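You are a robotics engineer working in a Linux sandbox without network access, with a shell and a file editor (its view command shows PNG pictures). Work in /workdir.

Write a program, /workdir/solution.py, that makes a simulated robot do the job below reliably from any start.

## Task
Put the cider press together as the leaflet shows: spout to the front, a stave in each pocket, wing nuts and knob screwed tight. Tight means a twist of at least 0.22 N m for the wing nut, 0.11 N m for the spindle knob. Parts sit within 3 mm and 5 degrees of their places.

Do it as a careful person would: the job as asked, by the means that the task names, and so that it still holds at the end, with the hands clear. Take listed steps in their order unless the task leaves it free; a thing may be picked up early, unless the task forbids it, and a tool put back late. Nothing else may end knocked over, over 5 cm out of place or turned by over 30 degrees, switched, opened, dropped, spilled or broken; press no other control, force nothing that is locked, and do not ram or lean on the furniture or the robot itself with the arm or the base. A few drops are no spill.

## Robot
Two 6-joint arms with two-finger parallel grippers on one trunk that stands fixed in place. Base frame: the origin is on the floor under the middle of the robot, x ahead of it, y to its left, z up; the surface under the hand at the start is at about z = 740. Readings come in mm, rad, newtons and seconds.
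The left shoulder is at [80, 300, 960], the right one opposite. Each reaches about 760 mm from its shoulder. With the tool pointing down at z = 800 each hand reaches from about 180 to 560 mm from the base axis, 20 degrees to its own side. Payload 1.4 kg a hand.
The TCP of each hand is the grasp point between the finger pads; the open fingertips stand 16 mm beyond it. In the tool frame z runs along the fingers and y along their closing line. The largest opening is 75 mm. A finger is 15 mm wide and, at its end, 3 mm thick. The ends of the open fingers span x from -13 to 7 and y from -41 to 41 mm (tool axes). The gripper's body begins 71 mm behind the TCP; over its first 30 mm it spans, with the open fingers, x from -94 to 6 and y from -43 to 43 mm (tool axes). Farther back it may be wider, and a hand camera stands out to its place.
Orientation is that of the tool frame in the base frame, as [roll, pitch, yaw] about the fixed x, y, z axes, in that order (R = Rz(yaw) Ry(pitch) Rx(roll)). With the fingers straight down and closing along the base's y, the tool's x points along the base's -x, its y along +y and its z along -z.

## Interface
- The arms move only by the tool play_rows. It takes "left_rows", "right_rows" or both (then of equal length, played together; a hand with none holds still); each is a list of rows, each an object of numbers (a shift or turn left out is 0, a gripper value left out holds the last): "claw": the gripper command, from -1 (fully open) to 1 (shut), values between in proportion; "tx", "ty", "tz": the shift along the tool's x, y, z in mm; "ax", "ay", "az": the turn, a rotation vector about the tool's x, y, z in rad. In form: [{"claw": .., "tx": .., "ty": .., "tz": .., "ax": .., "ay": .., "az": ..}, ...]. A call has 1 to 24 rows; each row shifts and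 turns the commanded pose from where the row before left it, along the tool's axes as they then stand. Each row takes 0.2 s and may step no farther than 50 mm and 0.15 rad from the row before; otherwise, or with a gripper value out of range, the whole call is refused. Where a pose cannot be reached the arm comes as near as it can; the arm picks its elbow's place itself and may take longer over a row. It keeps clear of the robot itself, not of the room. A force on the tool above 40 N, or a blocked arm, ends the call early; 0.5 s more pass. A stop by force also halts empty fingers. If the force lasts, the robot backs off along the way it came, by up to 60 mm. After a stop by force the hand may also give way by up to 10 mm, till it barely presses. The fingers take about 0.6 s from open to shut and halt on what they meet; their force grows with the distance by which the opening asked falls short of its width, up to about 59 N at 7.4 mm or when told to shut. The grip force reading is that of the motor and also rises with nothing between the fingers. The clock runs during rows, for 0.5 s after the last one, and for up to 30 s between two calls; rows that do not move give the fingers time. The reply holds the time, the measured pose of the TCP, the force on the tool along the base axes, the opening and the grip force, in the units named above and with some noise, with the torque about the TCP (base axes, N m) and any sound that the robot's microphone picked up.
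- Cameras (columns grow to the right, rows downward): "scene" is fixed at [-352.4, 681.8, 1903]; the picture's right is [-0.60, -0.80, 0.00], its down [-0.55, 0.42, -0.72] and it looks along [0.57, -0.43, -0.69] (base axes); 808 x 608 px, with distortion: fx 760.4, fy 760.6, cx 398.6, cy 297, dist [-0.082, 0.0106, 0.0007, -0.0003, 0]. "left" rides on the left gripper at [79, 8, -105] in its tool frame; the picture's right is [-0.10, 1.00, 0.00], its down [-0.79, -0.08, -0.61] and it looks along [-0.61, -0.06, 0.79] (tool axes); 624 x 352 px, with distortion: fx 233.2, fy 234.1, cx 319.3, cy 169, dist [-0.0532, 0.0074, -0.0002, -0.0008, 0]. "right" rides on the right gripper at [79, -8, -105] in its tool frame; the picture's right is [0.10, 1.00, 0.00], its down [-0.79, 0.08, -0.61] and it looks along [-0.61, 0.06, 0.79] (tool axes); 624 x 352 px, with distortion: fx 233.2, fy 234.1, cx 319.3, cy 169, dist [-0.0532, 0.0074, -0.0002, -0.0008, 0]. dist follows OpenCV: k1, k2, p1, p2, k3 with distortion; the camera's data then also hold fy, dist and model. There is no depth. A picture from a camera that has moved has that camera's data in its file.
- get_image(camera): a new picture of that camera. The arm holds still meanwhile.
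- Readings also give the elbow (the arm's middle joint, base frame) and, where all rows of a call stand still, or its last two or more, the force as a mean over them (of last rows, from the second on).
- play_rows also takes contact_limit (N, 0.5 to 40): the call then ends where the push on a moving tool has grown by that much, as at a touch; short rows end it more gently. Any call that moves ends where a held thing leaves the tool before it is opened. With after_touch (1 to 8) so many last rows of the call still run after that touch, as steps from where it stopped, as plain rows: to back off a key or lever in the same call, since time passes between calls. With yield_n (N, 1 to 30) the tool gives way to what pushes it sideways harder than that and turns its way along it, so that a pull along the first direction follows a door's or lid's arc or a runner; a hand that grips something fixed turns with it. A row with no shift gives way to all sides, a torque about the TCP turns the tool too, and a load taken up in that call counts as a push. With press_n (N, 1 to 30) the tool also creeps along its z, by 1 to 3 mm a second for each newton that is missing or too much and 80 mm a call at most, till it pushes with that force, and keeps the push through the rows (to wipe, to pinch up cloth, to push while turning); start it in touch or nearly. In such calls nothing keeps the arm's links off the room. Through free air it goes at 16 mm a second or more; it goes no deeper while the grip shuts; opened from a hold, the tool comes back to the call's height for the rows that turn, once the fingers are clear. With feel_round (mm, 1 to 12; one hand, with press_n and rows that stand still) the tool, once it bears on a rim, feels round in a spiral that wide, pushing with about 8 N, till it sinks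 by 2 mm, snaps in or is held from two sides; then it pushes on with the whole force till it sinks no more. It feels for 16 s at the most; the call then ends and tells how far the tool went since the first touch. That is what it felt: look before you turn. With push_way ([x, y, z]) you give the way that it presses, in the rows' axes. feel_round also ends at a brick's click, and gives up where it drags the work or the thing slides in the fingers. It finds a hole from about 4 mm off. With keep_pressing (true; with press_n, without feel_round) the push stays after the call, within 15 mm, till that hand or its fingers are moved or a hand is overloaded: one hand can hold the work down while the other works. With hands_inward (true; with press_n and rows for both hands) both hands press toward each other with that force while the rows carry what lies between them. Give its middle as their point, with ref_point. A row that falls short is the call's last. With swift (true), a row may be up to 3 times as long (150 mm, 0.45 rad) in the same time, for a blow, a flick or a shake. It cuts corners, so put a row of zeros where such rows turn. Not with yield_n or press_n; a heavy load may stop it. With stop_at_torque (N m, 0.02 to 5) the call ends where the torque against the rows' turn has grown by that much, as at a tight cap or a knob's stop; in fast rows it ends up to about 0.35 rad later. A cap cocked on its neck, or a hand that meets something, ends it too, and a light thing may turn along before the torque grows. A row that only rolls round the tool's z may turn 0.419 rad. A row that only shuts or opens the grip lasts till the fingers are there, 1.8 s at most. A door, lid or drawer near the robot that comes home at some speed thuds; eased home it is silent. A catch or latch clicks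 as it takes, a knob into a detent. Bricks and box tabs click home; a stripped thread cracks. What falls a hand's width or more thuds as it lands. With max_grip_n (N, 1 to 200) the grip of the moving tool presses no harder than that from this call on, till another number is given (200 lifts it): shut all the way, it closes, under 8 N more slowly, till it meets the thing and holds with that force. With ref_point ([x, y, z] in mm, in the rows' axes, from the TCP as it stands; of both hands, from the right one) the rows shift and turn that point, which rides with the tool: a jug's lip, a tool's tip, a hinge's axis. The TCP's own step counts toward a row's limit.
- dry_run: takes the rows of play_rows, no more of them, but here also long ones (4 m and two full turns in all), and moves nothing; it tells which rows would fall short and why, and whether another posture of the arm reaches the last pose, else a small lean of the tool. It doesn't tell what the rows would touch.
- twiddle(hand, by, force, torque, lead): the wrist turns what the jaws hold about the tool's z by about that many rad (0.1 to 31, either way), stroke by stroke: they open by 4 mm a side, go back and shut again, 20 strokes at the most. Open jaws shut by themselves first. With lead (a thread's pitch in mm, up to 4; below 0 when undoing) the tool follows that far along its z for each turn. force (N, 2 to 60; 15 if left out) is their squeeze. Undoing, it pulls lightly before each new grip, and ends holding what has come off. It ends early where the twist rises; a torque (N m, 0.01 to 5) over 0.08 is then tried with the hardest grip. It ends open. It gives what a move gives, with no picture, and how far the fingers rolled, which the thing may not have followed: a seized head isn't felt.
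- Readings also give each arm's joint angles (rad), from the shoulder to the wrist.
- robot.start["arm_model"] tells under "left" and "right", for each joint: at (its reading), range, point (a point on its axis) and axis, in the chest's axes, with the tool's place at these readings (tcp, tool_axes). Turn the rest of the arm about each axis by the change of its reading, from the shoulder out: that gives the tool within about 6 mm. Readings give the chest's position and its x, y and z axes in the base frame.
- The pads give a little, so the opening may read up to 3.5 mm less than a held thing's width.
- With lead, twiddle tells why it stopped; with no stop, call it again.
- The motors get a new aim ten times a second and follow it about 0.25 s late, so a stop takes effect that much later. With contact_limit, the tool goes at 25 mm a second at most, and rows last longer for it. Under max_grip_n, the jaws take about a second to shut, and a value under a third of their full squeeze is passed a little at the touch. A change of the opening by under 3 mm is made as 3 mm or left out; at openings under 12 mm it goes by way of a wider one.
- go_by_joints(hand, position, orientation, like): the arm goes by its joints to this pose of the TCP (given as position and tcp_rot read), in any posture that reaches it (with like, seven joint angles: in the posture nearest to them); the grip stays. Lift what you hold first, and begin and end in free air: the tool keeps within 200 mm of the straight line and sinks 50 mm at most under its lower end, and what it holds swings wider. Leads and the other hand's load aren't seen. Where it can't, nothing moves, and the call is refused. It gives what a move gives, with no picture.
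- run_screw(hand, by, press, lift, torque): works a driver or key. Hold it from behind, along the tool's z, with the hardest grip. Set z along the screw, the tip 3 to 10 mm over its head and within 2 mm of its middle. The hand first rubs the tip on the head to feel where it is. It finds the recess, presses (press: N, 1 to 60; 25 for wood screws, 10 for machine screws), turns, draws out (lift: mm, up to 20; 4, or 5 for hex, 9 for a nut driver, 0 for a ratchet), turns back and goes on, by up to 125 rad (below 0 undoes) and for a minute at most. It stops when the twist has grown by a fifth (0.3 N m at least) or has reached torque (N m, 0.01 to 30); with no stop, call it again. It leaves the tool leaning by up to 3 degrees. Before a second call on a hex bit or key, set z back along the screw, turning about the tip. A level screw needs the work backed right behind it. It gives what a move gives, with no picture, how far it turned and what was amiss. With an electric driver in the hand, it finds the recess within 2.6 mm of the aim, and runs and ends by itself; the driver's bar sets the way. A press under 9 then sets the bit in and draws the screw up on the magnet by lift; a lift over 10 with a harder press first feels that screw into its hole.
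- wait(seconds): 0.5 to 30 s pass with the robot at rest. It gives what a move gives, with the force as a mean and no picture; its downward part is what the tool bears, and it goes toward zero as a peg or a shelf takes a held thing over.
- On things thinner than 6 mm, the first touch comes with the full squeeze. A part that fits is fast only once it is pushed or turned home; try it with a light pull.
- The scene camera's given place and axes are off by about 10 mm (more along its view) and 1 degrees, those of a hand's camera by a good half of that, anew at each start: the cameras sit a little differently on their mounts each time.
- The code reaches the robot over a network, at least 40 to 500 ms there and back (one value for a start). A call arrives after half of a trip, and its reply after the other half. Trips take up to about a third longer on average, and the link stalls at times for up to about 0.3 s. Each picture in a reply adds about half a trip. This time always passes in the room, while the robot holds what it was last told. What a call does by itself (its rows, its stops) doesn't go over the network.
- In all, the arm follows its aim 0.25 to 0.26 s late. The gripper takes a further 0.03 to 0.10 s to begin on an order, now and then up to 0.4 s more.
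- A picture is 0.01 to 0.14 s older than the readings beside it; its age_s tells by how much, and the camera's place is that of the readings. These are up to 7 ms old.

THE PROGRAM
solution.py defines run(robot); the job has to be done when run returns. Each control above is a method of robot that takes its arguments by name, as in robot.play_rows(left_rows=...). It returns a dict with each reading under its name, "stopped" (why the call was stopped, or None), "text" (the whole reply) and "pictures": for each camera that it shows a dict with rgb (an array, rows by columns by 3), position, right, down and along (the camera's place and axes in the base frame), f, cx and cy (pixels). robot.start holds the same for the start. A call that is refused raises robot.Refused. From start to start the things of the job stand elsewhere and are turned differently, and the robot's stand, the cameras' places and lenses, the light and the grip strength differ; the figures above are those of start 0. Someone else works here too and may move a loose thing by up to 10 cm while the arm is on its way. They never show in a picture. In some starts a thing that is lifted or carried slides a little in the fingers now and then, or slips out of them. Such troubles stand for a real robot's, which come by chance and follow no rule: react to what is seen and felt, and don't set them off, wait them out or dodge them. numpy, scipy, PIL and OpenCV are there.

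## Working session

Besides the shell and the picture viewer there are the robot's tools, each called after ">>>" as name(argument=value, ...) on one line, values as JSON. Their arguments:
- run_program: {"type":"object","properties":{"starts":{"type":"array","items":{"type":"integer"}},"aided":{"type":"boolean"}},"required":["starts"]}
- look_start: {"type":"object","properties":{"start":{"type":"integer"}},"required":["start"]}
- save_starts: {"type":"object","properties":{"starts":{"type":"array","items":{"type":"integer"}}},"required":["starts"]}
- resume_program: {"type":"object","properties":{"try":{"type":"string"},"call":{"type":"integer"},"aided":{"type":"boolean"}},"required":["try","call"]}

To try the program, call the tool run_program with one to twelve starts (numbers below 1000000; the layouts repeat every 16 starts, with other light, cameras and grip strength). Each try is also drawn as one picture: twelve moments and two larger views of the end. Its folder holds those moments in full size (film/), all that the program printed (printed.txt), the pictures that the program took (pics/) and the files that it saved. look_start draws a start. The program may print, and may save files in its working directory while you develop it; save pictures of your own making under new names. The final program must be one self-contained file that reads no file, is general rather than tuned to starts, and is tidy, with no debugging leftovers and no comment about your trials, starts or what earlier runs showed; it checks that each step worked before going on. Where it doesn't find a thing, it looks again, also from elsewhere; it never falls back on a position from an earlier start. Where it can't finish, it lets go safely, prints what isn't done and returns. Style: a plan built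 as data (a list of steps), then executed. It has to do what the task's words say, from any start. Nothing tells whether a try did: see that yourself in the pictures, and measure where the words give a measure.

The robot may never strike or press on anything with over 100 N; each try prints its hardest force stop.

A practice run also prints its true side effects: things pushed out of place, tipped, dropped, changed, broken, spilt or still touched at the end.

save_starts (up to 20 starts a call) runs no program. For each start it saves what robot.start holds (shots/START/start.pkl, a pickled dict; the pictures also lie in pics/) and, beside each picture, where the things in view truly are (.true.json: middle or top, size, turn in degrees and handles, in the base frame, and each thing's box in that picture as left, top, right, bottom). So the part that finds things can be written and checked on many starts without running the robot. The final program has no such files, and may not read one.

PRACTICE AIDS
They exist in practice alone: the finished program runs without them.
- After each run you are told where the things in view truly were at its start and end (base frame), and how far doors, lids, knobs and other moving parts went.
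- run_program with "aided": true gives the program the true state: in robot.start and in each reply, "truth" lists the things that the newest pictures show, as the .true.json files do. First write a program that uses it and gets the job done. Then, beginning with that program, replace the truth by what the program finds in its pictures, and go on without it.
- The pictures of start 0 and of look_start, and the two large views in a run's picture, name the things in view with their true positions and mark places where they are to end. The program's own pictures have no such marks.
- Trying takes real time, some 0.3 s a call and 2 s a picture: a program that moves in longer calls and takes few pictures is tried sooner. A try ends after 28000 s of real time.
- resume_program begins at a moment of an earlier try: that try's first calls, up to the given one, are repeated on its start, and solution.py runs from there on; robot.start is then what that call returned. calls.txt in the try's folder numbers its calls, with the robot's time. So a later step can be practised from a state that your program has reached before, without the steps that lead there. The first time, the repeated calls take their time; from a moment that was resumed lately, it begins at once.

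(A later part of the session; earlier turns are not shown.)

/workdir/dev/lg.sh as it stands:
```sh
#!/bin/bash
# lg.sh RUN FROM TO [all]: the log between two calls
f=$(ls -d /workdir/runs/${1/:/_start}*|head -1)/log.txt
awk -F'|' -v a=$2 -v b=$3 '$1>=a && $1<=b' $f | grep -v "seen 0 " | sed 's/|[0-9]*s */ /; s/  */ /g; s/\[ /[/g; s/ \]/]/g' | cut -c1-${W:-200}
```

```bash
cd /workdir; cat src/i_grips.py src/j_plan.py
```

```text
# ---------------------------------------------------------------- grips and room

# The tool's pose in a thing's frame as the fingers close and once the pads have squared the thing, its width there,
# the opening before and after, a rating, within how many degrees the pads square it (0 if they do not), and
# whether it keeps still enough in them to be seated.
Grip = collections.namedtuple("Grip", "pose settled width opening cost square firm")
PAD = np.array([-2.0, 0.0, 8.0])
ALONG, ACROSS, ALL_ROUND = (0, PI), (PI / 2, -PI / 2), degrees(0, 345, 15)
FAR = 40.0


def pinches(point, headings, width, spare, cost=0.0, tilts=(-20, 75), back=0.0, poses=(np.eye(4),), square=0.0,
            firm=True, leans=(0,), ahead=0.0):
    """Grips with the pads on a point, or that far back or ahead of it, at every tilt about the closing line.

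    Leaning ones meet the thing's faces at an angle and turn it as they close, which gives some more reach.
    """
    grips = []
    for pose, heading, lean in itertools.product(poses, headings, leans):
        for tilt in degrees(*tilts, 5 if firm and not lean else 10):
            tools = (pose @ stand(*point, heading) @ turn(0, np.array([lean * DEG, 0])) @ tool_pose((0, 0, 0), 0, tilt)
                     @ shift(*-PAD - (ahead, 0, back)))
            grips.append(Grip(*tools, width, width + spare + abs(lean) / 4,
                              cost + min(abs(tilt - 0.3), 1) + (6 + abs(lean) / 4 if lean else 0), square, firm))
    return grips


def hand_points(opening):
    """Points on the fingers and the gripper's body, for one opening or many, and the room each point needs."""
    fingers, body = finger_points(0.0), GRIPPER_BODY.cloud(13)
    points = np.r_[fingers, body]
    apart = np.r_[np.sign(np.arange(len(fingers)) // 2 % 2 - 0.5), np.zeros(len(body))][:, None] * (0, 0.5, 0)
    return points + np.asarray(opening)[..., None, None] * apart, np.interp(points[:, 2], (-62, -10), (5, 0.5))


def yoke_grips():
    half, fine = turn(2, np.array(ALONG)), degrees(0, 352.5, 7.5)
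    for y in (0, 35, 65, 90):
        yield from pinches((0, y, 33), ACROSS, 33.6, 14, (y / 30) ** 2, poses=half[:1 + (y > 0)], square=0.5)
    for y in (-85, -60, -32, 32, 60, 85):
        sides = [shift(6.5 * side, y, 31) @ turn(1, side * PI / 2) @ turn(2, PI / 2) for side in (-1, 1)]
        yield from pinches((0, 0, 0), ALONG, 25.5, 14, 2 + (y / 30) ** 2, (-20, 60), poses=sides, square=0.7,
                           firm=abs(y) < 70, leans=(0, -15, 15, -30, 30))
    for z in (53, 55):
        yield from pinches((0, 0, z), degrees(0, 300, 60), 26.8, 14, 1.5 * (z - 51), (10, 75))
    yield from pinches((0, 0, 55), degrees(30, 330, 60), 30.6, 12, 5, (10, 75), firm=False)
    yield from pinches((0, 0, 91), ALONG + ACROSS, 9.6, 14, 4, (10, 110), 3)
    yield from pinches((0, 0, 78), fine, 22, 14, 6, (20, 90), firm=False)
    yield from pinches((0, 0, 99.5), fine, 7.4, 14, 7, (20, 90), 3, firm=False)


def wheel_grips():
    rim = turn(2, ALL_ROUND)
    for z, tilts in ((7, (0, 30)), (8, (35, 65))):
        yield from pinches((23, 0, z), ALONG, 7, 11, 0.5, tilts, 4, rim[::6], 1.5)
        yield from pinches((29, 0, z), ALONG, 7, 11, 1.5, tilts, 4, rim[::6], 1.5)
        yield from pinches((0, 0, z + 1), degrees(45, 315, 90), 33.4, 9, 0, tilts, 3)
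        yield from pinches((48, 0, z), ACROSS, 11.5, 11, 5, tilts, 4, rim, firm=False)


@functools.lru_cache(None)
def grips_on(kind):
    """Every way to hold a kind of thing that keeps the rest of the hand off it."""
    rim, half = turn(2, ALL_ROUND), turn(2, np.array(ALONG))
    grips = {
        "pan": lambda: pinches((78.5, 0, 15), ACROSS, 3, 11, 0, (-20, 55), 0, turn(2, degrees(0, 350, 10)), 1.5),
        "stave": lambda: [*pinches((0, 0, 87), ACROSS, 10, 12, square=0.35),
                          *pinches((0, 0, 88), ALONG, 32, 9, 1, square=0.6),
                          *pinches((0, 0, 93), ACROSS, 10, 8, 2, back=3, square=0.35),
                          *pinches((0, 0, 94), ALONG, 32, 6, 3, back=3, square=0.6),
                          *pinches((0, 0, 98.5), ALONG, 32, 7, 5, (20, 75), 3, square=0.6),
                          *pinches((0, 7, 93), ACROSS, 10, 8, 2.5, back=3, poses=half, square=0.35)],
        "hoop": lambda: pinches((60.2, 0, 17), ACROSS, 13.7, 9, 0, (0, 55), poses=rim),
        "plate": lambda: [*pinches((0, 0, 88), ALL_ROUND, 29.6, 14, 0, (0, 70)),
                          *pinches((0, 0, 93), degrees(0, 352.5, 7.5), 29.6, 14, 3, (70, 80), 3)],
        "yoke": yoke_grips,
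        "washer": lambda: [*pinches((0, 0, 1), ALL_ROUND, 25, 9, 0, (0, 60), 4),
                           *pinches((0, 0, 1), degrees(0, 355, 5), 25, 9, 4, (10, 45), 5.5, ahead=4)],
        "nut": lambda: [*pinches((0, 0, 12), ALONG, 18.8, 10),
                        *pinches((0, 0, 17), ACROSS, 45, 12, 1.5, (-110, 110), 3.5),
                        *pinches((0, 0, 7.5), ACROSS, 10, 12, 4, (-40, 40), 4, firm=False,
                                 poses=half @ shift(z=5) @ turn(2, PI / 2) @ turn(1, PI / 2))],
        "wheel": wheel_grips,
        "knob": lambda: pinches((0, 0, 12), ALL_ROUND, 26, 12, 0, (0, 70))}[kind]()
    kept = []
    for grip in grips:
        (shut, _), (wide, need) = hand_points(grip.width), hand_points(grip.opening)
        stem = LIMBS[5].cloud(13) - WRIST_TO_TCP
        checks = (grip.settled, shut, -3.5), (grip.pose, wide, need), (grip.pose, stem, 6), (grip.settled, stem, 6)
        if all((SHAPES[kind].distances(apply(tool, points)) > room).all() for tool, points, room in checks):
            kept.append(grip)
    return kept


def way_out(tools):
    """The direction in which open fingers leave a thing: backward and up, square to the closing line."""
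    closing = tools[..., :3, 1]
    return unit(UP - closing * closing[..., 2:] - tools[..., :3, 2])


class Room:
    """What one arm has to keep clear of: the furniture, the things, the robot itself."""

    def __init__(self, belief, hand, without=(), other_arm=True, more=()):
        self.belief, self.hand = belief, hand
        (front, back), (right, left) = belief.table
        furniture = [((front - 25, back), (right, left + 25), (TABLE - 100, TABLE)),
                     ((back, back + 200), (right, left), (TABLE, 2000)), ((0, back), (right - 200, right), (TABLE, 2000))]
        items = [(boxes("table", ranges), np.eye(4)) for ranges in furniture] + [(TRUNK, np.eye(4)), *more]
        items += [(shape_of(name), belief.pose(name)) for name in belief.things()
                  if name not in without and belief.parent[name] != hand]
        if other_arm:
            items += arm_shapes(belief.arm(OTHER[hand])[0], belief.opening[OTHER[hand]])
        self.items = []
        for shape, pose in items:
            corners = apply(pose, shape.points)
            self.items.append((shape, inv(pose), corners.min(0) - FAR, corners.max(0) + FAR))

    def distances(self, points):
        """How far each point is from everything, up to FAR."""
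        flat = points.reshape(-1, 3)
        out, (x, y, z) = np.full(len(flat), FAR), np.ascontiguousarray(flat.T)
        for shape, back, low, high in self.items:
            near = np.flatnonzero((z < high[2]) & (y > low[1]) & (y < high[1]) & (x > low[0]) & (x < high[0])
                                  & (z > low[2]))
            if len(near):
                out[near] = np.minimum(out[near], shape.distances(apply(back, flat[near])))
        return out.reshape(points.shape[:-1])

    def clearance(self, tools, opening, held=None):
        """The room left round the arm, and round the points of a held thing, with the tool at each pose."""
        frames = self.belief.links_at(self.hand, self.belief.joints_to_read(self.hand, tools))
        points, need = hand_points(opening)
        parts = [(apply(tools, points), need), (apply(tools, LIMBS[5].cloud(13) - WRIST_TO_TCP), 4),
                 (apply(frames[3], LIMBS[3].cloud(22)), 10), (apply(frames[2], LIMBS[2].cloud(28)), 12)]
        if held is not None:
            parts.append((apply(tools, held), 2))
        return np.min([(self.distances(points) - need).min(-1) for points, need in parts], 0)


def arm_shapes(frames, opening):
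    return [(gripper_shape(round(opening), 2.0), frames[-1])] + [(shape, frames[link]) for link, shape in LIMBS.items()]
# ---------------------------------------------------------------- planning transfers

# Where a thing is let go: on what, its pose there, the height from which it comes straight down to that pose,
# how far it then still falls, how far it must be turnable in the grip, a rating, and whether that is its seat.
Place = collections.namedtuple("Place", "parent pose rise drop twist cost final", defaults=(0.0, 0.0, 0.0, False))
Transfer = collections.namedtuple("Transfer", "hand grip place cost")
LEAST_ROOM = 0.05
BACK_OFF = 50.0
REGRASP_COST = 9.0
# How things may be set down on the table on their way, besides upright.
LYING = {"nut": shift(0, 5, 9.4) @ turn(0, PI / 2), "yoke": shift(-31, 0, 17) @ turn(1, PI / 2),
         "stave": shift(-50, 0, 5) @ turn(1, PI / 2)}
# Where a fingertip hooks into a ring: how far from its middle, and how high.
HOOKS = {"hoop": (34, 9), "wheel": (31, 4)}


def lift_for(belief, name):
    """How far a thing has to go straight up to be clear of all the others."""
    room, heights = Room(belief, "left", [name], False), np.arange(20, 230, 8)
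    points = apply(belief.pose(name), shape_of(name).cloud()) + heights[:, None, None] * UP
    return float(heights[(room.distances(points).min(1) > 6).argmax()])


def spare_places(belief, name, shun=None, apart=100):
    """Free places, about so far apart, where a thing can be set down and taken anew; if need be away from a point.

    They are on the table; the yoke also has its cradle, and the wheel the empty rack.
    """
    shape, room, here = shape_of(name), Room(belief, "left", [name], False), belief.pose(name)
    (front, back), (right, left) = belief.table
    rests = [np.eye(4)] if kind_of(name) != "stave" else []
    if kind_of(name) in LYING and (lean_of(here) > 0.7 or not rests):
        rests.append(LYING[kind_of(name)])
    xs = np.arange(front + 20 + 0.8 * min(shape.radius, 60), min(back - 60, 700), 20)
    spots = np.array([(x, y, TABLE) for x in xs for y in np.arange(max(right + 80, -560), min(left - 80, 560), 20)])
    room.items = room.items[4:]
    free = room.distances(spots[:, None] + [(r * math.cos(a), r * math.sin(a), 10) for a in degrees(0, 330, 30)
                                            for r in (0, 0.25 * shape.radius, 0.5 * shape.radius + 20)]).min(1)
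    worth = free - 0.1 * np.abs(spots[:, 0] - 380) - 0.02 * np.abs(spots[:, 1]) + 15 * (spots[:, 0] == xs[0])
    worth[free < 5] = -np.inf
    places = []
    while len(places) < 2.2e6 * len(rests) / apart ** 2 and worth.max() > -np.inf:
        spot = spots[worth.argmax()]
        worth[np.linalg.norm(spots - spot, axis=1) < apart] = -np.inf
        for rest, yaw in itertools.product(rests, degrees(0, 340, 20)):
            pose = stand(*spot, yaw) @ rest
            points = apply(pose, shape.cloud(12))
            clear = room.distances(points).min()
            away = shun is None or np.linalg.norm(points - shun, axis=1).min() > 170
            if clear > 10 and away and points[:, 0].min() > front + 8:
                places.append(Place(None, pose, 25.0, cost=(FAR - clear) / 12 + length(spot - here[:3, 3]) / 400))
    if name == "yoke" and "cradle" in belief.local:
        places = [place._replace(cost=place.cost + 4) for place in places]
        places += [Place("cradle", stand(0, 0, 9.2, yaw), 30.0) for yaw in ALONG]
    if name == "wheel" and "rack" in belief.local and not belief.children("rack"):
        places += [Place("rack", stand(0, y, 25.5, yaw), 25.0, cost=1.5)
                   for y in (-25, 25) for yaw in degrees(0, 345, 15)]
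    return places


def find_hook(belief, name):
    """A hand, a pose of its shut fingers just inside a ring's near rim, and the pull that brings the ring nearer."""
    pose, shape, (radius, height), best = belief.pose(name), shape_of(name), HOOKS[kind_of(name)], []
    for hand in HANDS:
        room, toward = Room(belief, hand, [name], False), shoulder(hand) - pose[:3, 3]
        for aside, far in itertools.product(degrees(-50, 50, 10), (90, 60)):
            spot = stand(*pose[:3, 3], math.atan2(toward[1], toward[0]) + aside)
            pull = far * spot[:3, 0]
            swept = apply(pose, shape.cloud()) + np.linspace(0.2, 1, 5)[:, None, None] * pull + 5 * UP
            if room.distances(swept).min() < 4:
                continue
            tools = np.array([spot @ tool_pose((radius - inset, 0, height), PI, tilt) @ turn(2, roll) @ shift(z=-FINGERTIP)
                              for inset in (0, 6) for tilt in degrees(25, 50, 5) for roll in (0, *ACROSS)])
            stations = np.array([tools, moved(tools, 25 * UP), moved(tools, pull)])
            reach = joint_room(belief.joints_to_read(hand, stations)).min(0) - LEAST_ROOM
            past = shape.distances(apply(inv(pose) @ tools, finger_points(0.0)).reshape(-1, 3)).reshape(len(tools), -1)
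            clear = np.minimum(room.clearance(stations, 0).min(0), past.min(1) - 2)
            best += [(far / 30 - abs(aside) + min(clear[k], 2) + min(10 * reach[k], 1.5) - 4 * tools[k, 2, 2], hand,
                      tools[k], pull) for k in np.flatnonzero((reach > 0) & (clear > 0))]
    return max(best, key=lambda item: item[0])[1:] if best else None


class Transfers:
    """The search for a hand and a grip that take a thing to one of its places, by way of others if need be."""

    def __init__(self, belief, name, goals, more=(), failed=(), held=None, without=()):
        self.belief, self.name, self.goals, self.held = belief, name, list(goals), held
        self.grips = list(grips_on(kind_of(name)))
        self.rooms = [Room(belief, hand, [name, *without], False, more) for hand in HANDS]
        self.places, self.failed = [Place(None, belief.pose(name), lift_for(belief, name))], failed

    def stations(self, places, grips):
        """The tool's poses at places with grips (arrays that broadcast): shut on the thing, and open."""
        rise, twist = (np.array([getattr(p, field) for p in places.flat]).reshape(places.shape)
                       for field in ("rise", "twist"))
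        poses = np.array([(self.belief.pose(p.parent) @ p.pose) for p in places.flat]).reshape(places.shape + (4, 4))
        tools = poses @ grips
        shut = [tools, moved(tools, rise[..., None] * UP), moved(tools, rise[..., None] * UP / 2)]
        if twist.any():
            tools = poses @ turn(2, -twist) @ grips
            shut.append(tools)
        return poses, shut, [moved(tools, far * way_out(tools)) for far in (BACK_OFF, 0, 10, 25)]

    def leeways(self):
        """How much less room than usual will do for each grip: the one that already holds the thing has some."""
        return np.r_[np.zeros(len(self.grips) - 1), 1.5 * (self.held is not None)]

    def rough_costs(self, places):
        """The cost of each hand and grip at each place, from reach alone."""
        closing, settled = np.array([g[:2] for g in self.grips]).transpose(1, 0, 2, 3)
        costs, leeway = [], self.leeways()
        for place in places:
            _, shut, wide = self.stations(as_array([place]), settled if costs else closing)
            tools = np.array(shut[:2] + shut[3:] + wide[:1])
            camera = apply(shut[0], np.array([(98.0, 0, -90)]))[:, 0]
            low = (camera[:, 2] < TABLE - leeway) & (camera[:, 0] > self.belief.table[0, 0])
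            room = np.array([joint_room(self.belief.joints_to_read(hand, tools)).min(0) for hand in HANDS])
            fit = (room > LEAST_ROOM - leeway / 40) & ~low & np.array([g.firm or not place.final for g in self.grips])
            costs.append(np.where(fit, 4 * np.maximum(1 - room / 0.3, 0) ** 2 + place.cost
                                  + [g.cost / 2 + 0.05 for g in self.grips], np.inf).ravel())
        return np.array(costs)

    def clearances(self, rows, columns):
        """The room that a hand and grip (by column) have at a place (by row), coming and going."""
        out = np.zeros(len(rows))
        for side, room in enumerate(self.rooms):
            own = np.flatnonzero(columns // len(self.grips) == side)
            if len(own):
                grips = [self.grips[k % len(self.grips)] for k in columns[own]]
                holds = np.array([grip.settled if row else grip.pose for grip, row in zip(grips, rows[own])])
                poses, shut, wide = self.stations(as_array(self.places)[rows[own]], holds)
                width, opening = np.array([(g.width, g.opening) for g in grips]).T
                points, need = hand_points(opening)
                near = apply(np.linalg.inv(poses) @ np.array(wide[2:]), points)
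                past = shape_of(self.name).distances(near.reshape(-1, 3)).reshape(near.shape[:-1]) - need
                out[own] = np.min([room.clearance(np.array(shut), width).min(0), 3 * past.min((0, 2)),
                                   room.clearance(np.array(wide), opening).min(0)], 0)
        return out

    def search(self, vias=()):
        """The first transfer of the cheapest chain, or None.  Room is checked only where a chain would need it."""
        holder = self.belief.parent[self.name]
        if holder in HANDS:
            self.grips = self.grips * bool(vias) + [self.held._replace(settled=inv(self.belief.local[self.name]))]
        self.places = self.places[:1] + self.goals + list(vias)
        costs, rows = self.rough_costs(self.places), np.arange(len(self.places))
        costs[1 + len(self.goals):] += REGRASP_COST / 2
        checked, goals = np.isinf(costs), (rows > 0) & (rows <= len(self.goals))
        if holder in HANDS:
            costs[0], checked[0] = np.inf, True
            costs[0, (HANDS.index(holder) + 1) * len(self.grips) - 1] = 0.1
        for hand, grip, place in self.failed:
            gaps = np.array([gap(grip.pose, other.pose) for other in self.grips])
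            alike = np.flatnonzero((gaps < (15, 0.2)).all(1)) + HANDS.index(hand) * len(self.grips)
            for row, other in enumerate(self.places):
                if row == 0 if place is None else row and gap(place.pose, other.pose) < (9, 0.2) and other.parent == place.parent:
                    costs[row, alike] += 6
        for attempt in range(150):
            weights = costs + 0.1 * attempt * ~checked
            (come, come_grips), (go, go_grips) = chain_costs(weights, rows == 0), chain_costs(weights, goals)
            if np.isinf(go[0]):
                return None
            chain, row = [], 0
            while not goals[row]:
                column = (weights[row] + go_grips).argmin()
                chain += [(row, column), ((weights[:, column] + go).argmin(), column)]
                row = chain[-1][0]
            if all(checked[entry] for entry in chain):
                side, k = divmod(chain[0][1], len(self.grips))
                return Transfer(HANDS[side], self.grips[k], self.places[chain[1][0]], go[0])
            through = weights + np.minimum(come[:, None] + go_grips, go[:, None] + come_grips)
            through[checked] = np.inf
            picks = {entry for entry in chain if not checked[entry]}
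            for part in (rows[:1], rows[goals], rows[1 + len(self.goals):]):
                flat = through[part].ravel()
                near = np.flatnonzero(flat < go[0] + 3)
                picks |= {(part[k // costs.shape[1]], k % costs.shape[1]) for k in near[np.argsort(flat[near])[:40]]}
            entries = tuple(np.array(list(picks)).T)
            clear = np.maximum(self.clearances(*entries) + self.leeways()[entries[1] % len(self.grips)], 1e-9)
            costs[entries] += np.where(clear > 1e-9, 4 / (1 + clear) + 1.5 * np.maximum(1 - clear / 10, 0), np.inf)
            checked[entries] = True
        return None


def chain_costs(weights, ends):
    """The cheapest chain of places (rows) and grips (columns) from each place and each grip to one of the ends."""
    places = np.where(ends, 0.0, np.inf)
    for _ in range(4):
        grips = (weights + places[:, None]).min(0)
        places = np.minimum(places, (weights + grips).min(1))
    return places, grips


def as_array(items):
    out = np.empty(len(items), object)
    for k, item in enumerate(items):
        out[k] = item
    return out
```

```bash
cd /workdir; W=130 dev/lg.sh 040:101 793 997 | grep -E "FETCH|PUT|MISHAP|INSPECT|FIND|seek|nut 1" | head -90
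```

```text
794 R nut 1 ok sup 0.61 seen 91 sur 1 [-0.6 0.1 -0.2] [0.2 -0.1 -0.1]
796 R nut 1 ok sup 0.60 seen 101 sur 1 [-0. 0.7 -0.2] [0.1 0.3 -0.2]
803 R nut 1 ok sup 0.65 seen 102 sur 9 [-1.6 2.3 0.5] [1.9 -0.3 -0.7]
803 hold nut 1 right True [-0.4 -0. 0.6] [0.2 1.1 0.2]
803 PUT nut 1 base [0. -102. 213.1] yaw 165 tilt 101 drop 9
806 R nut 1 ok sup 0.59 seen 104 sur 3 [-0.1 0.6 -0.5] [0.3 -0.3 0.9]
806 hold nut 1 right True [0.1 -0.1 -0.1] [-0.4 0.2 0.3]
808 R nut 1 ok sup 0.54 seen 98 sur 1 [0.1 0.4 -0.3] [0.3 -0.1 -0.3]
808 hold nut 1 right True [0.2 -0.1 -0.3] [-0.3 0.3 0.3]
810 L nut 1 ok sup 0.62 seen 66 sur 4 [0.3 0. -0.6] [0.7 0.7 0.9]
810 hold nut 1 left True [0.5 -0.1 -0.6] [-1. 0.6 0.]
811 off nut 1 [-1.1 -0.1 9.2] [-0.1 0.2 -0.]
818 R nut 1 ok sup 0.67 seen 105 sur 1 [0.1 -0.6 0.6] [-1. 0.4 0.8]
818 off nut 1 [-0.7 -0.2 0.3] [-0.2 0.2 -45.2]
821 R nut 1 ok sup 0.73 seen 71 sur 1 [-0.1 0.7 -0.2] [-0.1 -0.2 0.9]
823 R nut 1 ok sup 0.63 seen 98 sur 1 [0.1 0.5 -0.2] [0.4 -0.2 -0.3]
825 MISHAP the fingers closed to 1.8 mm on the nut 1
826 INSPECT nut 1
829 R nut 1 NO sup 0.36 seen 124 sur 7 [-1.3 0.5 0.1] [-0.1 -0.4 -2.]
831 L nut 1 NO sup 0.33 seen 86 sur 4 [-0. -0.2 -0.4] [0.4 -0.1 1.1]
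831 FIND nut 1
833 R nut 1 ok sup 0.65 seen 95 sur 3 [-1.3 0.1 -0.6] [-1.2 0.2 -5.1]
833 INSPECT nut 1
835 R nut 1 ok sup 0.63 seen 129 sur 2 [0.2 0.7 0.3] [0.9 0.1 0.1]
838 R nut 1 ok sup 0.70 seen 103 sur 2 [-0.3 0.4 0.1] [0.8 0.3 -0.6]
840 R nut 1 ok sup 0.82 seen 86 sur 6 [0.5 0.2 -0.2] [-0.1 0.1 -0.6]
842 MISHAP the fingers closed to 0.0 mm on the nut 1
842 INSPECT nut 1
844 R nut 1 ok sup 0.67 seen 107 sur 1 [-0.1 0.3 -0.] [0.8 0.1 -0.]
846 R nut 1 ok sup 0.69 seen 103 sur 1 [-0.2 0.1 0.1] [0.1 0. -0.3]
848 R nut 1 ok sup 0.83 seen 87 sur 4 [0.3 0.2 -0.1] [-0.1 0.1 -0.4]
850 MISHAP the fingers closed to 0.0 mm on the nut 1
850 INSPECT nut 1
852 R nut 1 ok sup 0.69 seen 104 sur 0 [-0.1 0.1 -0.1] [0.2 0.1 -0.]
854 R nut 1 ok sup 0.73 seen 103 sur 1 [-0.3 0.3 0.2] [0.2 0.1 -0.1]
856 R nut 1 ok sup 0.81 seen 87 sur 4 [0.3 0.2 -0.1] [-0.1 0.1 -0.4]
858 MISHAP the fingers closed to 0.0 mm on the nut 1
859 INSPECT nut 1
861 R nut 1 ok sup 0.65 seen 100 sur 2 [0. -0.1 0.3] [-0.3 0. 0.1]
863 R nut 1 ok sup 0.83 seen 83 sur 0 [-0. -0. -0.1] [-0. -0. -0.1]
865 R nut 1 ok sup 0.69 seen 100 sur 1 [-0.1 0.2 -0.] [0.3 -0.1 0.2]
870 R nut 1 ok sup 0.63 seen 86 sur 1 [-0.1 0.2 0.1] [0.2 0.4 1.1]
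875 R nut 1 ok sup 0.64 seen 90 sur 0 [-0. -0. 0.] [0.2 0.1 -5.7]
880 R nut 1 ok sup 0.71 seen 90 sur 0 [0.1 -0. -0.] [-0.1 -0.1 -4.]
885 R nut 1 ok sup 0.65 seen 91 sur 0 [0. -0.1 -0.2] [-0. 0. -5.]
887 MISHAP the fingers closed to 1.8 mm on the nut 1
888 INSPECT nut 1
890 R nut 1 NO sup 0.37 seen 103 sur 3 [0.2 -0. 0.] [0.1 0.9 -0.2]
892 L nut 1 NO sup 0.46 seen 66 sur 2 [-0.1 -0.2 0.] [0.4 -0.4 0.3]
892 FIND nut 1
894 R nut 1 ok sup 0.66 seen 104 sur 4 [-1.4 0.5 -1.9] [-0.9 -0.1 -1.4]
894 INSPECT nut 1
896 R nut 1 ok sup 0.67 seen 111 sur 2 [0.4 -0.2 0.4] [-0.3 0.1 0.1]
899 R nut 1 ok sup 0.79 seen 86 sur 4 [0.4 -0.3 -0.4] [0.1 0.2 -0.7]
901 R nut 1 ok sup 0.70 seen 100 sur 2 [0.1 0.2 -0.2] [0.9 0.1 -0.1]
903 MISHAP the fingers closed to 2.6 mm on the nut 1
904 INSPECT nut 1
906 R nut 1 NO sup 0.09 seen 117 sur 6 [-1.2 -0.4 0.7] [0.1 0.3 0.]
908 L nut 1 NO sup 0.22 seen 49 sur 4 [0.4 -0.7 -0.3] [-0.2 0.2 0.1]
908 FIND nut 1
910 R nut 1 NO sup 0.23 seen 97 sur 1 [-0.2 0.2 -0.1] [0.6 0.1 0.1]
910 R nut 1 ok sup 0.62 seen 118 sur 7 [-0.2 -0.3 -2.3] [-0.8 0.3 6.4]
910 INSPECT nut 1
912 R nut 1 ok sup 0.67 seen 93 sur 2 [-0.2 -0. -0.1] [0.9 -0.2 1.1]
915 R nut 1 ok sup 0.73 seen 76 sur 2 [-0.2 -0. -0.3] [-0.1 0.2 0.3]
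917 R nut 1 ok sup 0.68 seen 91 sur 2 [0.2 0.1 -0.2] [0.4 -0.1 0.4]
922 R nut 1 ok sup 0.65 seen 91 sur 0 [-0. -0. -0.] [0.2 -0.2 -6.1]
927 R nut 1 ok sup 0.72 seen 89 sur 1 [0.1 0.1 -0.3] [0.4 -0.2 -4.2]
932 R nut 1 ok sup 0.66 seen 92 sur 0 [0. 0. 0.1] [-0.2 -0.1 -5.2]
937 R nut 1 ok sup 0.71 seen 90 sur 0 [-0. -0. -0.2] [-0.3 0.1 -4.1]
942 R nut 1 ok sup 0.66 seen 89 sur 1 [-0.2 -0.3 0.] [-0.2 0. -0.4]
944 MISHAP the fingers closed to 6.0 mm on the nut 1
945 INSPECT nut 1
947 L nut 1 NO sup 0.32 seen 78 sur 3 [-0.1 0. -0.5] [0.2 -0.2 0.4]
950 R nut 1 ok sup 0.55 seen 131 sur 27 [-3.3 -2.7 0.7] [-1.5 7.4 -29.7]
950 FETCH nut 1 right w 45 tilt 57 at [595.8 -1.2 951.]
953 R nut 1 NO sup 0.37 seen 97 sur 1 [0.5 1.9 -0.2] [-0.2 -0.6 -0.6]
953 MISHAP the nut 1 is not where it was
953 INSPECT nut 1
955 R nut 1 ok sup 0.75 seen 91 sur 21 [1. 5.1 -1.2] [3. -5.7 -29.]
955 FETCH nut 1 left w 45 tilt 62 at [596.1 -0.6 949.6]
958 L nut 1 ok sup 0.66 seen 98 sur 13 [-0.5 4. 0.8] [1.2 0.3 -7.8]
960 L nut 1 ok sup 0.73 seen 81 sur 3 [-0.7 -0.3 -0.7] [-0.4 0. -0.9]
964 MISHAP the fingers closed to 0.0 mm on the nut 1
966 INSPECT nut 1
968 L nut 1 ok sup 0.66 seen 110 sur 11 [-0. 2.2 0.3] [2.1 -0.2 -4.2]
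971 R nut 1 ok sup 0.79 seen 92 sur 4 [0.3 0.4 -0.2] [0.4 -0.2 -1.1]
973 R nut 1 ok sup 0.72 seen 100 sur 2 [0.2 0.2 -0.1] [-0. 0. -0.1]
978 R nut 1 ok sup 0.70 seen 86 sur 1 [-0. -0.2 0.1] [-0.7 -0.1 0.6]
983 R nut 1 ok sup 0.64 seen 88 sur 1 [-0.1 -0.2 -0.1] [-0.2 0.4 -6.1]
```

```bash
cd /workdir; cat src/e_parts.py; cat dev/near.py | head -30
```

```text
# ---------------------------------------------------------------- the parts

POST_Y, POST_TOP, BASE_TOP, SPINDLE_TOP = 102.0, 215.7, 24.8, 102.4
POCKET_ANGLES = degrees(0, 320, 40)


def base_shape():
    pieces, marks, solids = [block((-79.4, 79.4), (-127.2, 127.2), (0, 24.4), "oak")], [], []
    for side in (-1, 1):
        pieces.append(lathe([(7.9, 24.4), (7.9, 173.7), (5.9, 175.7), (4.8, 175.7), (4.8, POST_TOP)], "steel",
                            shift(0, side * POST_Y), 20))
        marks += [mark for x in (-64.1, 64.1) for mark in circle(4.5, shift(x, side * 111.5, 24.4), 10)]
        solids += [ring(0, 8, 24, 176, side * POST_Y), ring(0, 5, 176, 216, side * POST_Y)]
    return Shape(pieces, marks, solids + [box((-80, 80), (-128, 128), (0, BASE_TOP))])


def pan_shape():
    """The spout points toward -x."""
    pieces = [tube(76.95, 79.95, 0, 23.3, "red", n=54, notch=8 / 77), prism(polygon(24, 77.5), 0.5, 3.2, "red"),
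              prism(polygon(9, 50.3), 3.2, 21, "red"), block((-103.8, -77), (-11, 11), (0, 3.2), "red")]
    near, far = apply(turn(2, -20 * DEG), [(50.3, 16.45, 0), (61.3, 16.45, 0)])[:, :2]
    for angle in POCKET_ANGLES:
        pieces.append(block((61.5, 64.75), (-10.85, 10.85), (3.2, 21), "red", turn(2, angle)))
        pieces.append(prism([near, far, far * (1, -1), near * (1, -1)], 3.2, 21, "red", turn(2, angle + 20 * DEG)))
    pieces += [block((-16.9, 16.9), (77, 117.9), (11.7, 21), "red", turn(2, angle)) for angle in (0, PI)]
    pieces += [block((-103.8, -78), ys, (0, 14.8), "red") for ys in ((8, 11), (-11, -8))]
    marks = circle(9, shift(0, POST_Y, 21)) + circle(9, shift(0, -POST_Y, 21))
    return Shape(pieces, marks, [ring(77, 80, 0, 24), ring(0, 80, 0, 4), ring(0, 65, 0, 21),
                                 box((-17, 17), (80, 118), (12, 21)), box((-17, 17), (-118, -80), (12, 21)),
                                 box((-104, -80), (-11, 11), (0, 15))])


def yoke_shape():
    pieces = [block((-16.8, 16.8), (-122, 122), (18.1, 43.6), "oak"), prism(polygon(6, 13.4, PI / 6), 43.6, 52, "brass"),
              lathe([(7.2, 0), (7.2, 77), (11, 77), (11, 79.5), (3.7, 79.5), (3.7, SPINDLE_TOP)], "steel", n=16),
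              block((-4.8, 4.8), (-4.8, 4.8), (79.5, 93.2), "steel")]
    marks = [mark for y in (-POST_Y, POST_Y) for z in (18.1, 43.6) for mark in circle(5.5, shift(0, y, z), 14)]
    return Shape(pieces, marks, [box((-17, 17), (-122, 122), (18, 44)), ring(0, 14.5, 44, 52), ring(0, 7.2, 0, 77),
                                 ring(0, 11, 77, 79.5), ring(0, 5, 79, SPINDLE_TOP)])


def wheel_shape():
    pieces = [lathe([(48 + 5.75 * math.cos(a), 5.5 + 5.75 * math.sin(a)) for a in degrees(0, 330, 30)], "green",
                    n=40, hollow=True), tube(5.5 * 2 ** 0.5, 11.85 * 2 ** 0.5, 0, 13, "green", turn(2, PI / 4), 4)]
    pieces += [block((11.85, 48), (-3.5, 3.5), (2.2, 8.5), "green", turn(2, a)) for a in degrees(0, 270, 90)]
    return Shape(pieces, (), [ring(42.5, 53.5, 0, 11), box((-12, 12), (-12, 12), (0, 13)),
                              box((-45, 45), (-3.5, 3.5), (2, 8.5)), box((-3.5, 3.5), (-45, 45), (2, 8.5))])


def nut_shape():
    wing = [(7.5, 0), (22.6, 12.8), (22, 21), (15, 21.8), (7.5, 9.4)]
    pieces = [prism(wing, -1.8, 1.8, "brass", turn(2, angle) @ turn(0, PI / 2)) for angle in (0, PI)]
    return Shape(pieces + [tube(5.25, 9.4, 0, 10, "brass", n=20)], (),
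                 [ring(0, 9.4, 0, 10), box((9, 22.6), (-1.8, 1.8), (4, 22)), box((-22.6, -9), (-1.8, 1.8), (4, 22))])


def leaflet_shape():
    board = block((0, 3), (-205, 205), (0, 296), "paper", turn(1, 30 * DEG))
    steps = [box((0.577 * z, 185), (-207, 207), (z, z + 32)) for z in range(0, 256, 32)]
    return Shape([board, block((3, 185), (-205, 205), (0, 2), "paper")], (), steps)


SHAPES = {
    "base": base_shape(), "pan": pan_shape(), "yoke": yoke_shape(), "wheel": wheel_shape(), "nut": nut_shape(),
    "stave": Shape([block((-4.6, 4.6), (-15.6, 15.6), (0, 99.8), "oak")], (), [box((-5, 5), (-16, 16), (0, 100))]),
    "hoop": Shape([lathe([(64, 0), (67, 0), (67, 20.4), (53.3, 20.4), (53.3, 17.4), (64, 17.4)], "steel", n=54,
                         hollow=True)], (), [ring(64, 67, 0, 20.4), ring(53.3, 67, 17.4, 20.4)]),
    "plate": Shape([lathe([(47, 0), (47, 15.4), (14.8, 15.4), (14.8, 99.3)], "oak", n=36)],
                   circle(10.7, shift(0, 0, 99.3)), [ring(0, 47, 0, 16), ring(0, 15, 0, 100)]),
    "washer": Shape([tube(5.5, 12.5, 0, 1.9, "steel", n=24)], (), [ring(0, 12.5, 0, 2)]),
    "knob": Shape([lathe([(13, 0)] + [(13 * math.cos(a), 13 + 9.5 * math.sin(a)) for a in degrees(0, 84, 14)],
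                         "black", n=20)], (), [ring(0, 13, 0, 22.5)]),
    "rack": boxes("pine", ((-59.7, 59.7), (-84.8, 84.8), (0, 25.5))),
    "rest": boxes("pine", ((-17.8, 17.8), (-50, 50), (0, 5.4)), ((-15.9, 15.9), (22.2, 29.8), (5.4, 13.6)),
                  ((-15.9, 15.9), (-29.8, -22.2), (5.4, 13.6))),
    "cradle": boxes("pine", ((-23.8, 23.8), (-50.3, 50.3), (0, 5.4)), ((-23.8, 23.8), (50.3, 69.9), (0, 27.3)),
                    ((-23.8, 23.8), (-69.9, -50.3), (0, 27.3))),
    "leaflet": leaflet_shape()}

WEIGHTS = dict(pan=5.3, stave=0.22, hoop=2.8, plate=1.2, yoke=2.8, washer=0.06, nut=0.35, wheel=3.0, knob=0.15)
STAVES = tuple(f"stave {k + 1}" for k in range(9))
WASHERS, NUTS = ("washer 1", "washer 2"), ("nut 1", "nut 2")
PARTS = ("pan", *STAVES, "hoop", "plate", "yoke", *WASHERS, *NUTS, "wheel", "knob")
# What the rack and the washers' rest hold, and where.
CONTENTS = {
    "rack": dict(zip(STAVES, [stand(-33, y, 6, PI / 2) for y in range(-68, 69, 34)]
                     + [stand(33, y, 6, PI / 2) for y in range(-51, 52, 34)])),
    "rest": dict(zip(WASHERS, (shift(0, -26, 14), shift(0, 26, 14))))}


def kind_of(name):
    return name.split()[0]


def shape_of(name):
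    return SHAPES[kind_of(name)]
"""python dev/near.py RUN name calls...: zoom on a thing, raw and with the belief."""
import sys;sys.path.insert(0,'/workdir/dev')
from show import *
run,name=sys.argv[1:3];ims=[];labs=[];R=int(os.environ.get('R',40));k=320/(2*R)
for a in sys.argv[3:]:
    n=int(a.rstrip('rb'));d,B=shot(run,n);sh=B.shapes(d['cam']+' camera');pic=Picture(d['pic'])
    if os.path.exists(f'{rundir(run)}/p{n:04d}.pkl') and not os.environ.get('PRIOR'):
        P=pickle.load(open(f'{rundir(run)}/p{n:04d}.pkl','rb'))[1];sh={m:(sh[m][0] if m in sh else shape_of(m),p) for m,p in P.items()}
    c=np.clip(pic.project(apply(sh[name][1],sh[name][0].middle)),R,pic.size-R-1).astype(int);crop=(c[0]-R,c[1]-R,c[0]+R,c[1]+R)
    for raw in ((1,0) if a.endswith('b') else (a.endswith('r'),)):
        ims.append(draw({} if raw else sh,pic,d['cam']!='scene',k,crop,r=6));labs.append(f"{n} {d['cam']}")
sheet(ims,min(len(ims),int(os.environ.get('COLS',4))),'/workdir/view/a.png',1,labs)
```

```bash
cd /workdir; W=170 dev/lg.sh 040:101 811 826 | grep -vE "(ok|NO) sup"; R=50 python dev/near.py 040:101 "nut 1" 818b 821b 823b 829b 840b 848b
```

```text
811 play 1 r [608.7 -5.4 971.9] F[0.4 0.1 1.] T[-0.01, 0.02, 0.02] w44.5
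811 off nut 1 [-1.1 -0.1 9.2] [-0.1 0.2 -0.]
812 play 7 r [607.9 -5.2 962.6] F[-0.9 0. 2.4] T[-0.02, 0.07, 0.09] w44.5
813 play 10 r [597.5 -3.6 955.1] F[5.1 3. 0.9] T[0.05, -0.03, 0.02] w44.5
814 play 5 r [597.5 -3.8 956.7] F[4.7 1.7 -1.7] T[0.12, -0.03, 0.0] w44.5
815 play 1 r [597.8 -3.7 955.7] F[2.8 0.6 1.] T[-0.08, 0.15, 0.03] w44.5
816 play 1 r [597.9 -4. 957.] F[0.4 1.2 0.5] T[-0.03, 0.04, 0.0] w57.5
817 play 4 r [563.8 -24.7 990.1] F[4.5 2.5 -2.4] T[0.03, -0.02, -0.03] w57.5
818 off nut 1 [-0.7 -0.2 0.3] [-0.2 0.2 -45.2]
819 play 18 l [289.6 347.8 1088.2] F[2. -0.7 3.5] T[0.06, 0.07, 0.08] w74.9
819 travel right
820 play 7 r [577.6 -16.5 984.1] F[-0.6 -0.6 -1.7] T[0.04, -0.07, -0.01] w57.5
822 play 4 r [594.5 -6.8 957.7] F[-2.9 -0.3 0.] T[-0.03, 0.07, 0.0] w57.5
824 play 8 r [598.8 -7. 950.8] F[-5.2 -1.8 0.1] T[-0.04, -0.01, -0.05] w57.5
825 play 1 r [600.7 -5.5 967.1] F[-2.3 -0.5 3.] T[-0.09, 0.01, -0.09] w1.8
825 MISHAP the fingers closed to 1.8 mm on the nut 1
826 play 4 r [596.9 -8.2 953.9] F[1.9 8.9 -9.5] T[0.49, 0.14, 0.02] w1.8
826 INSPECT nut 1
```

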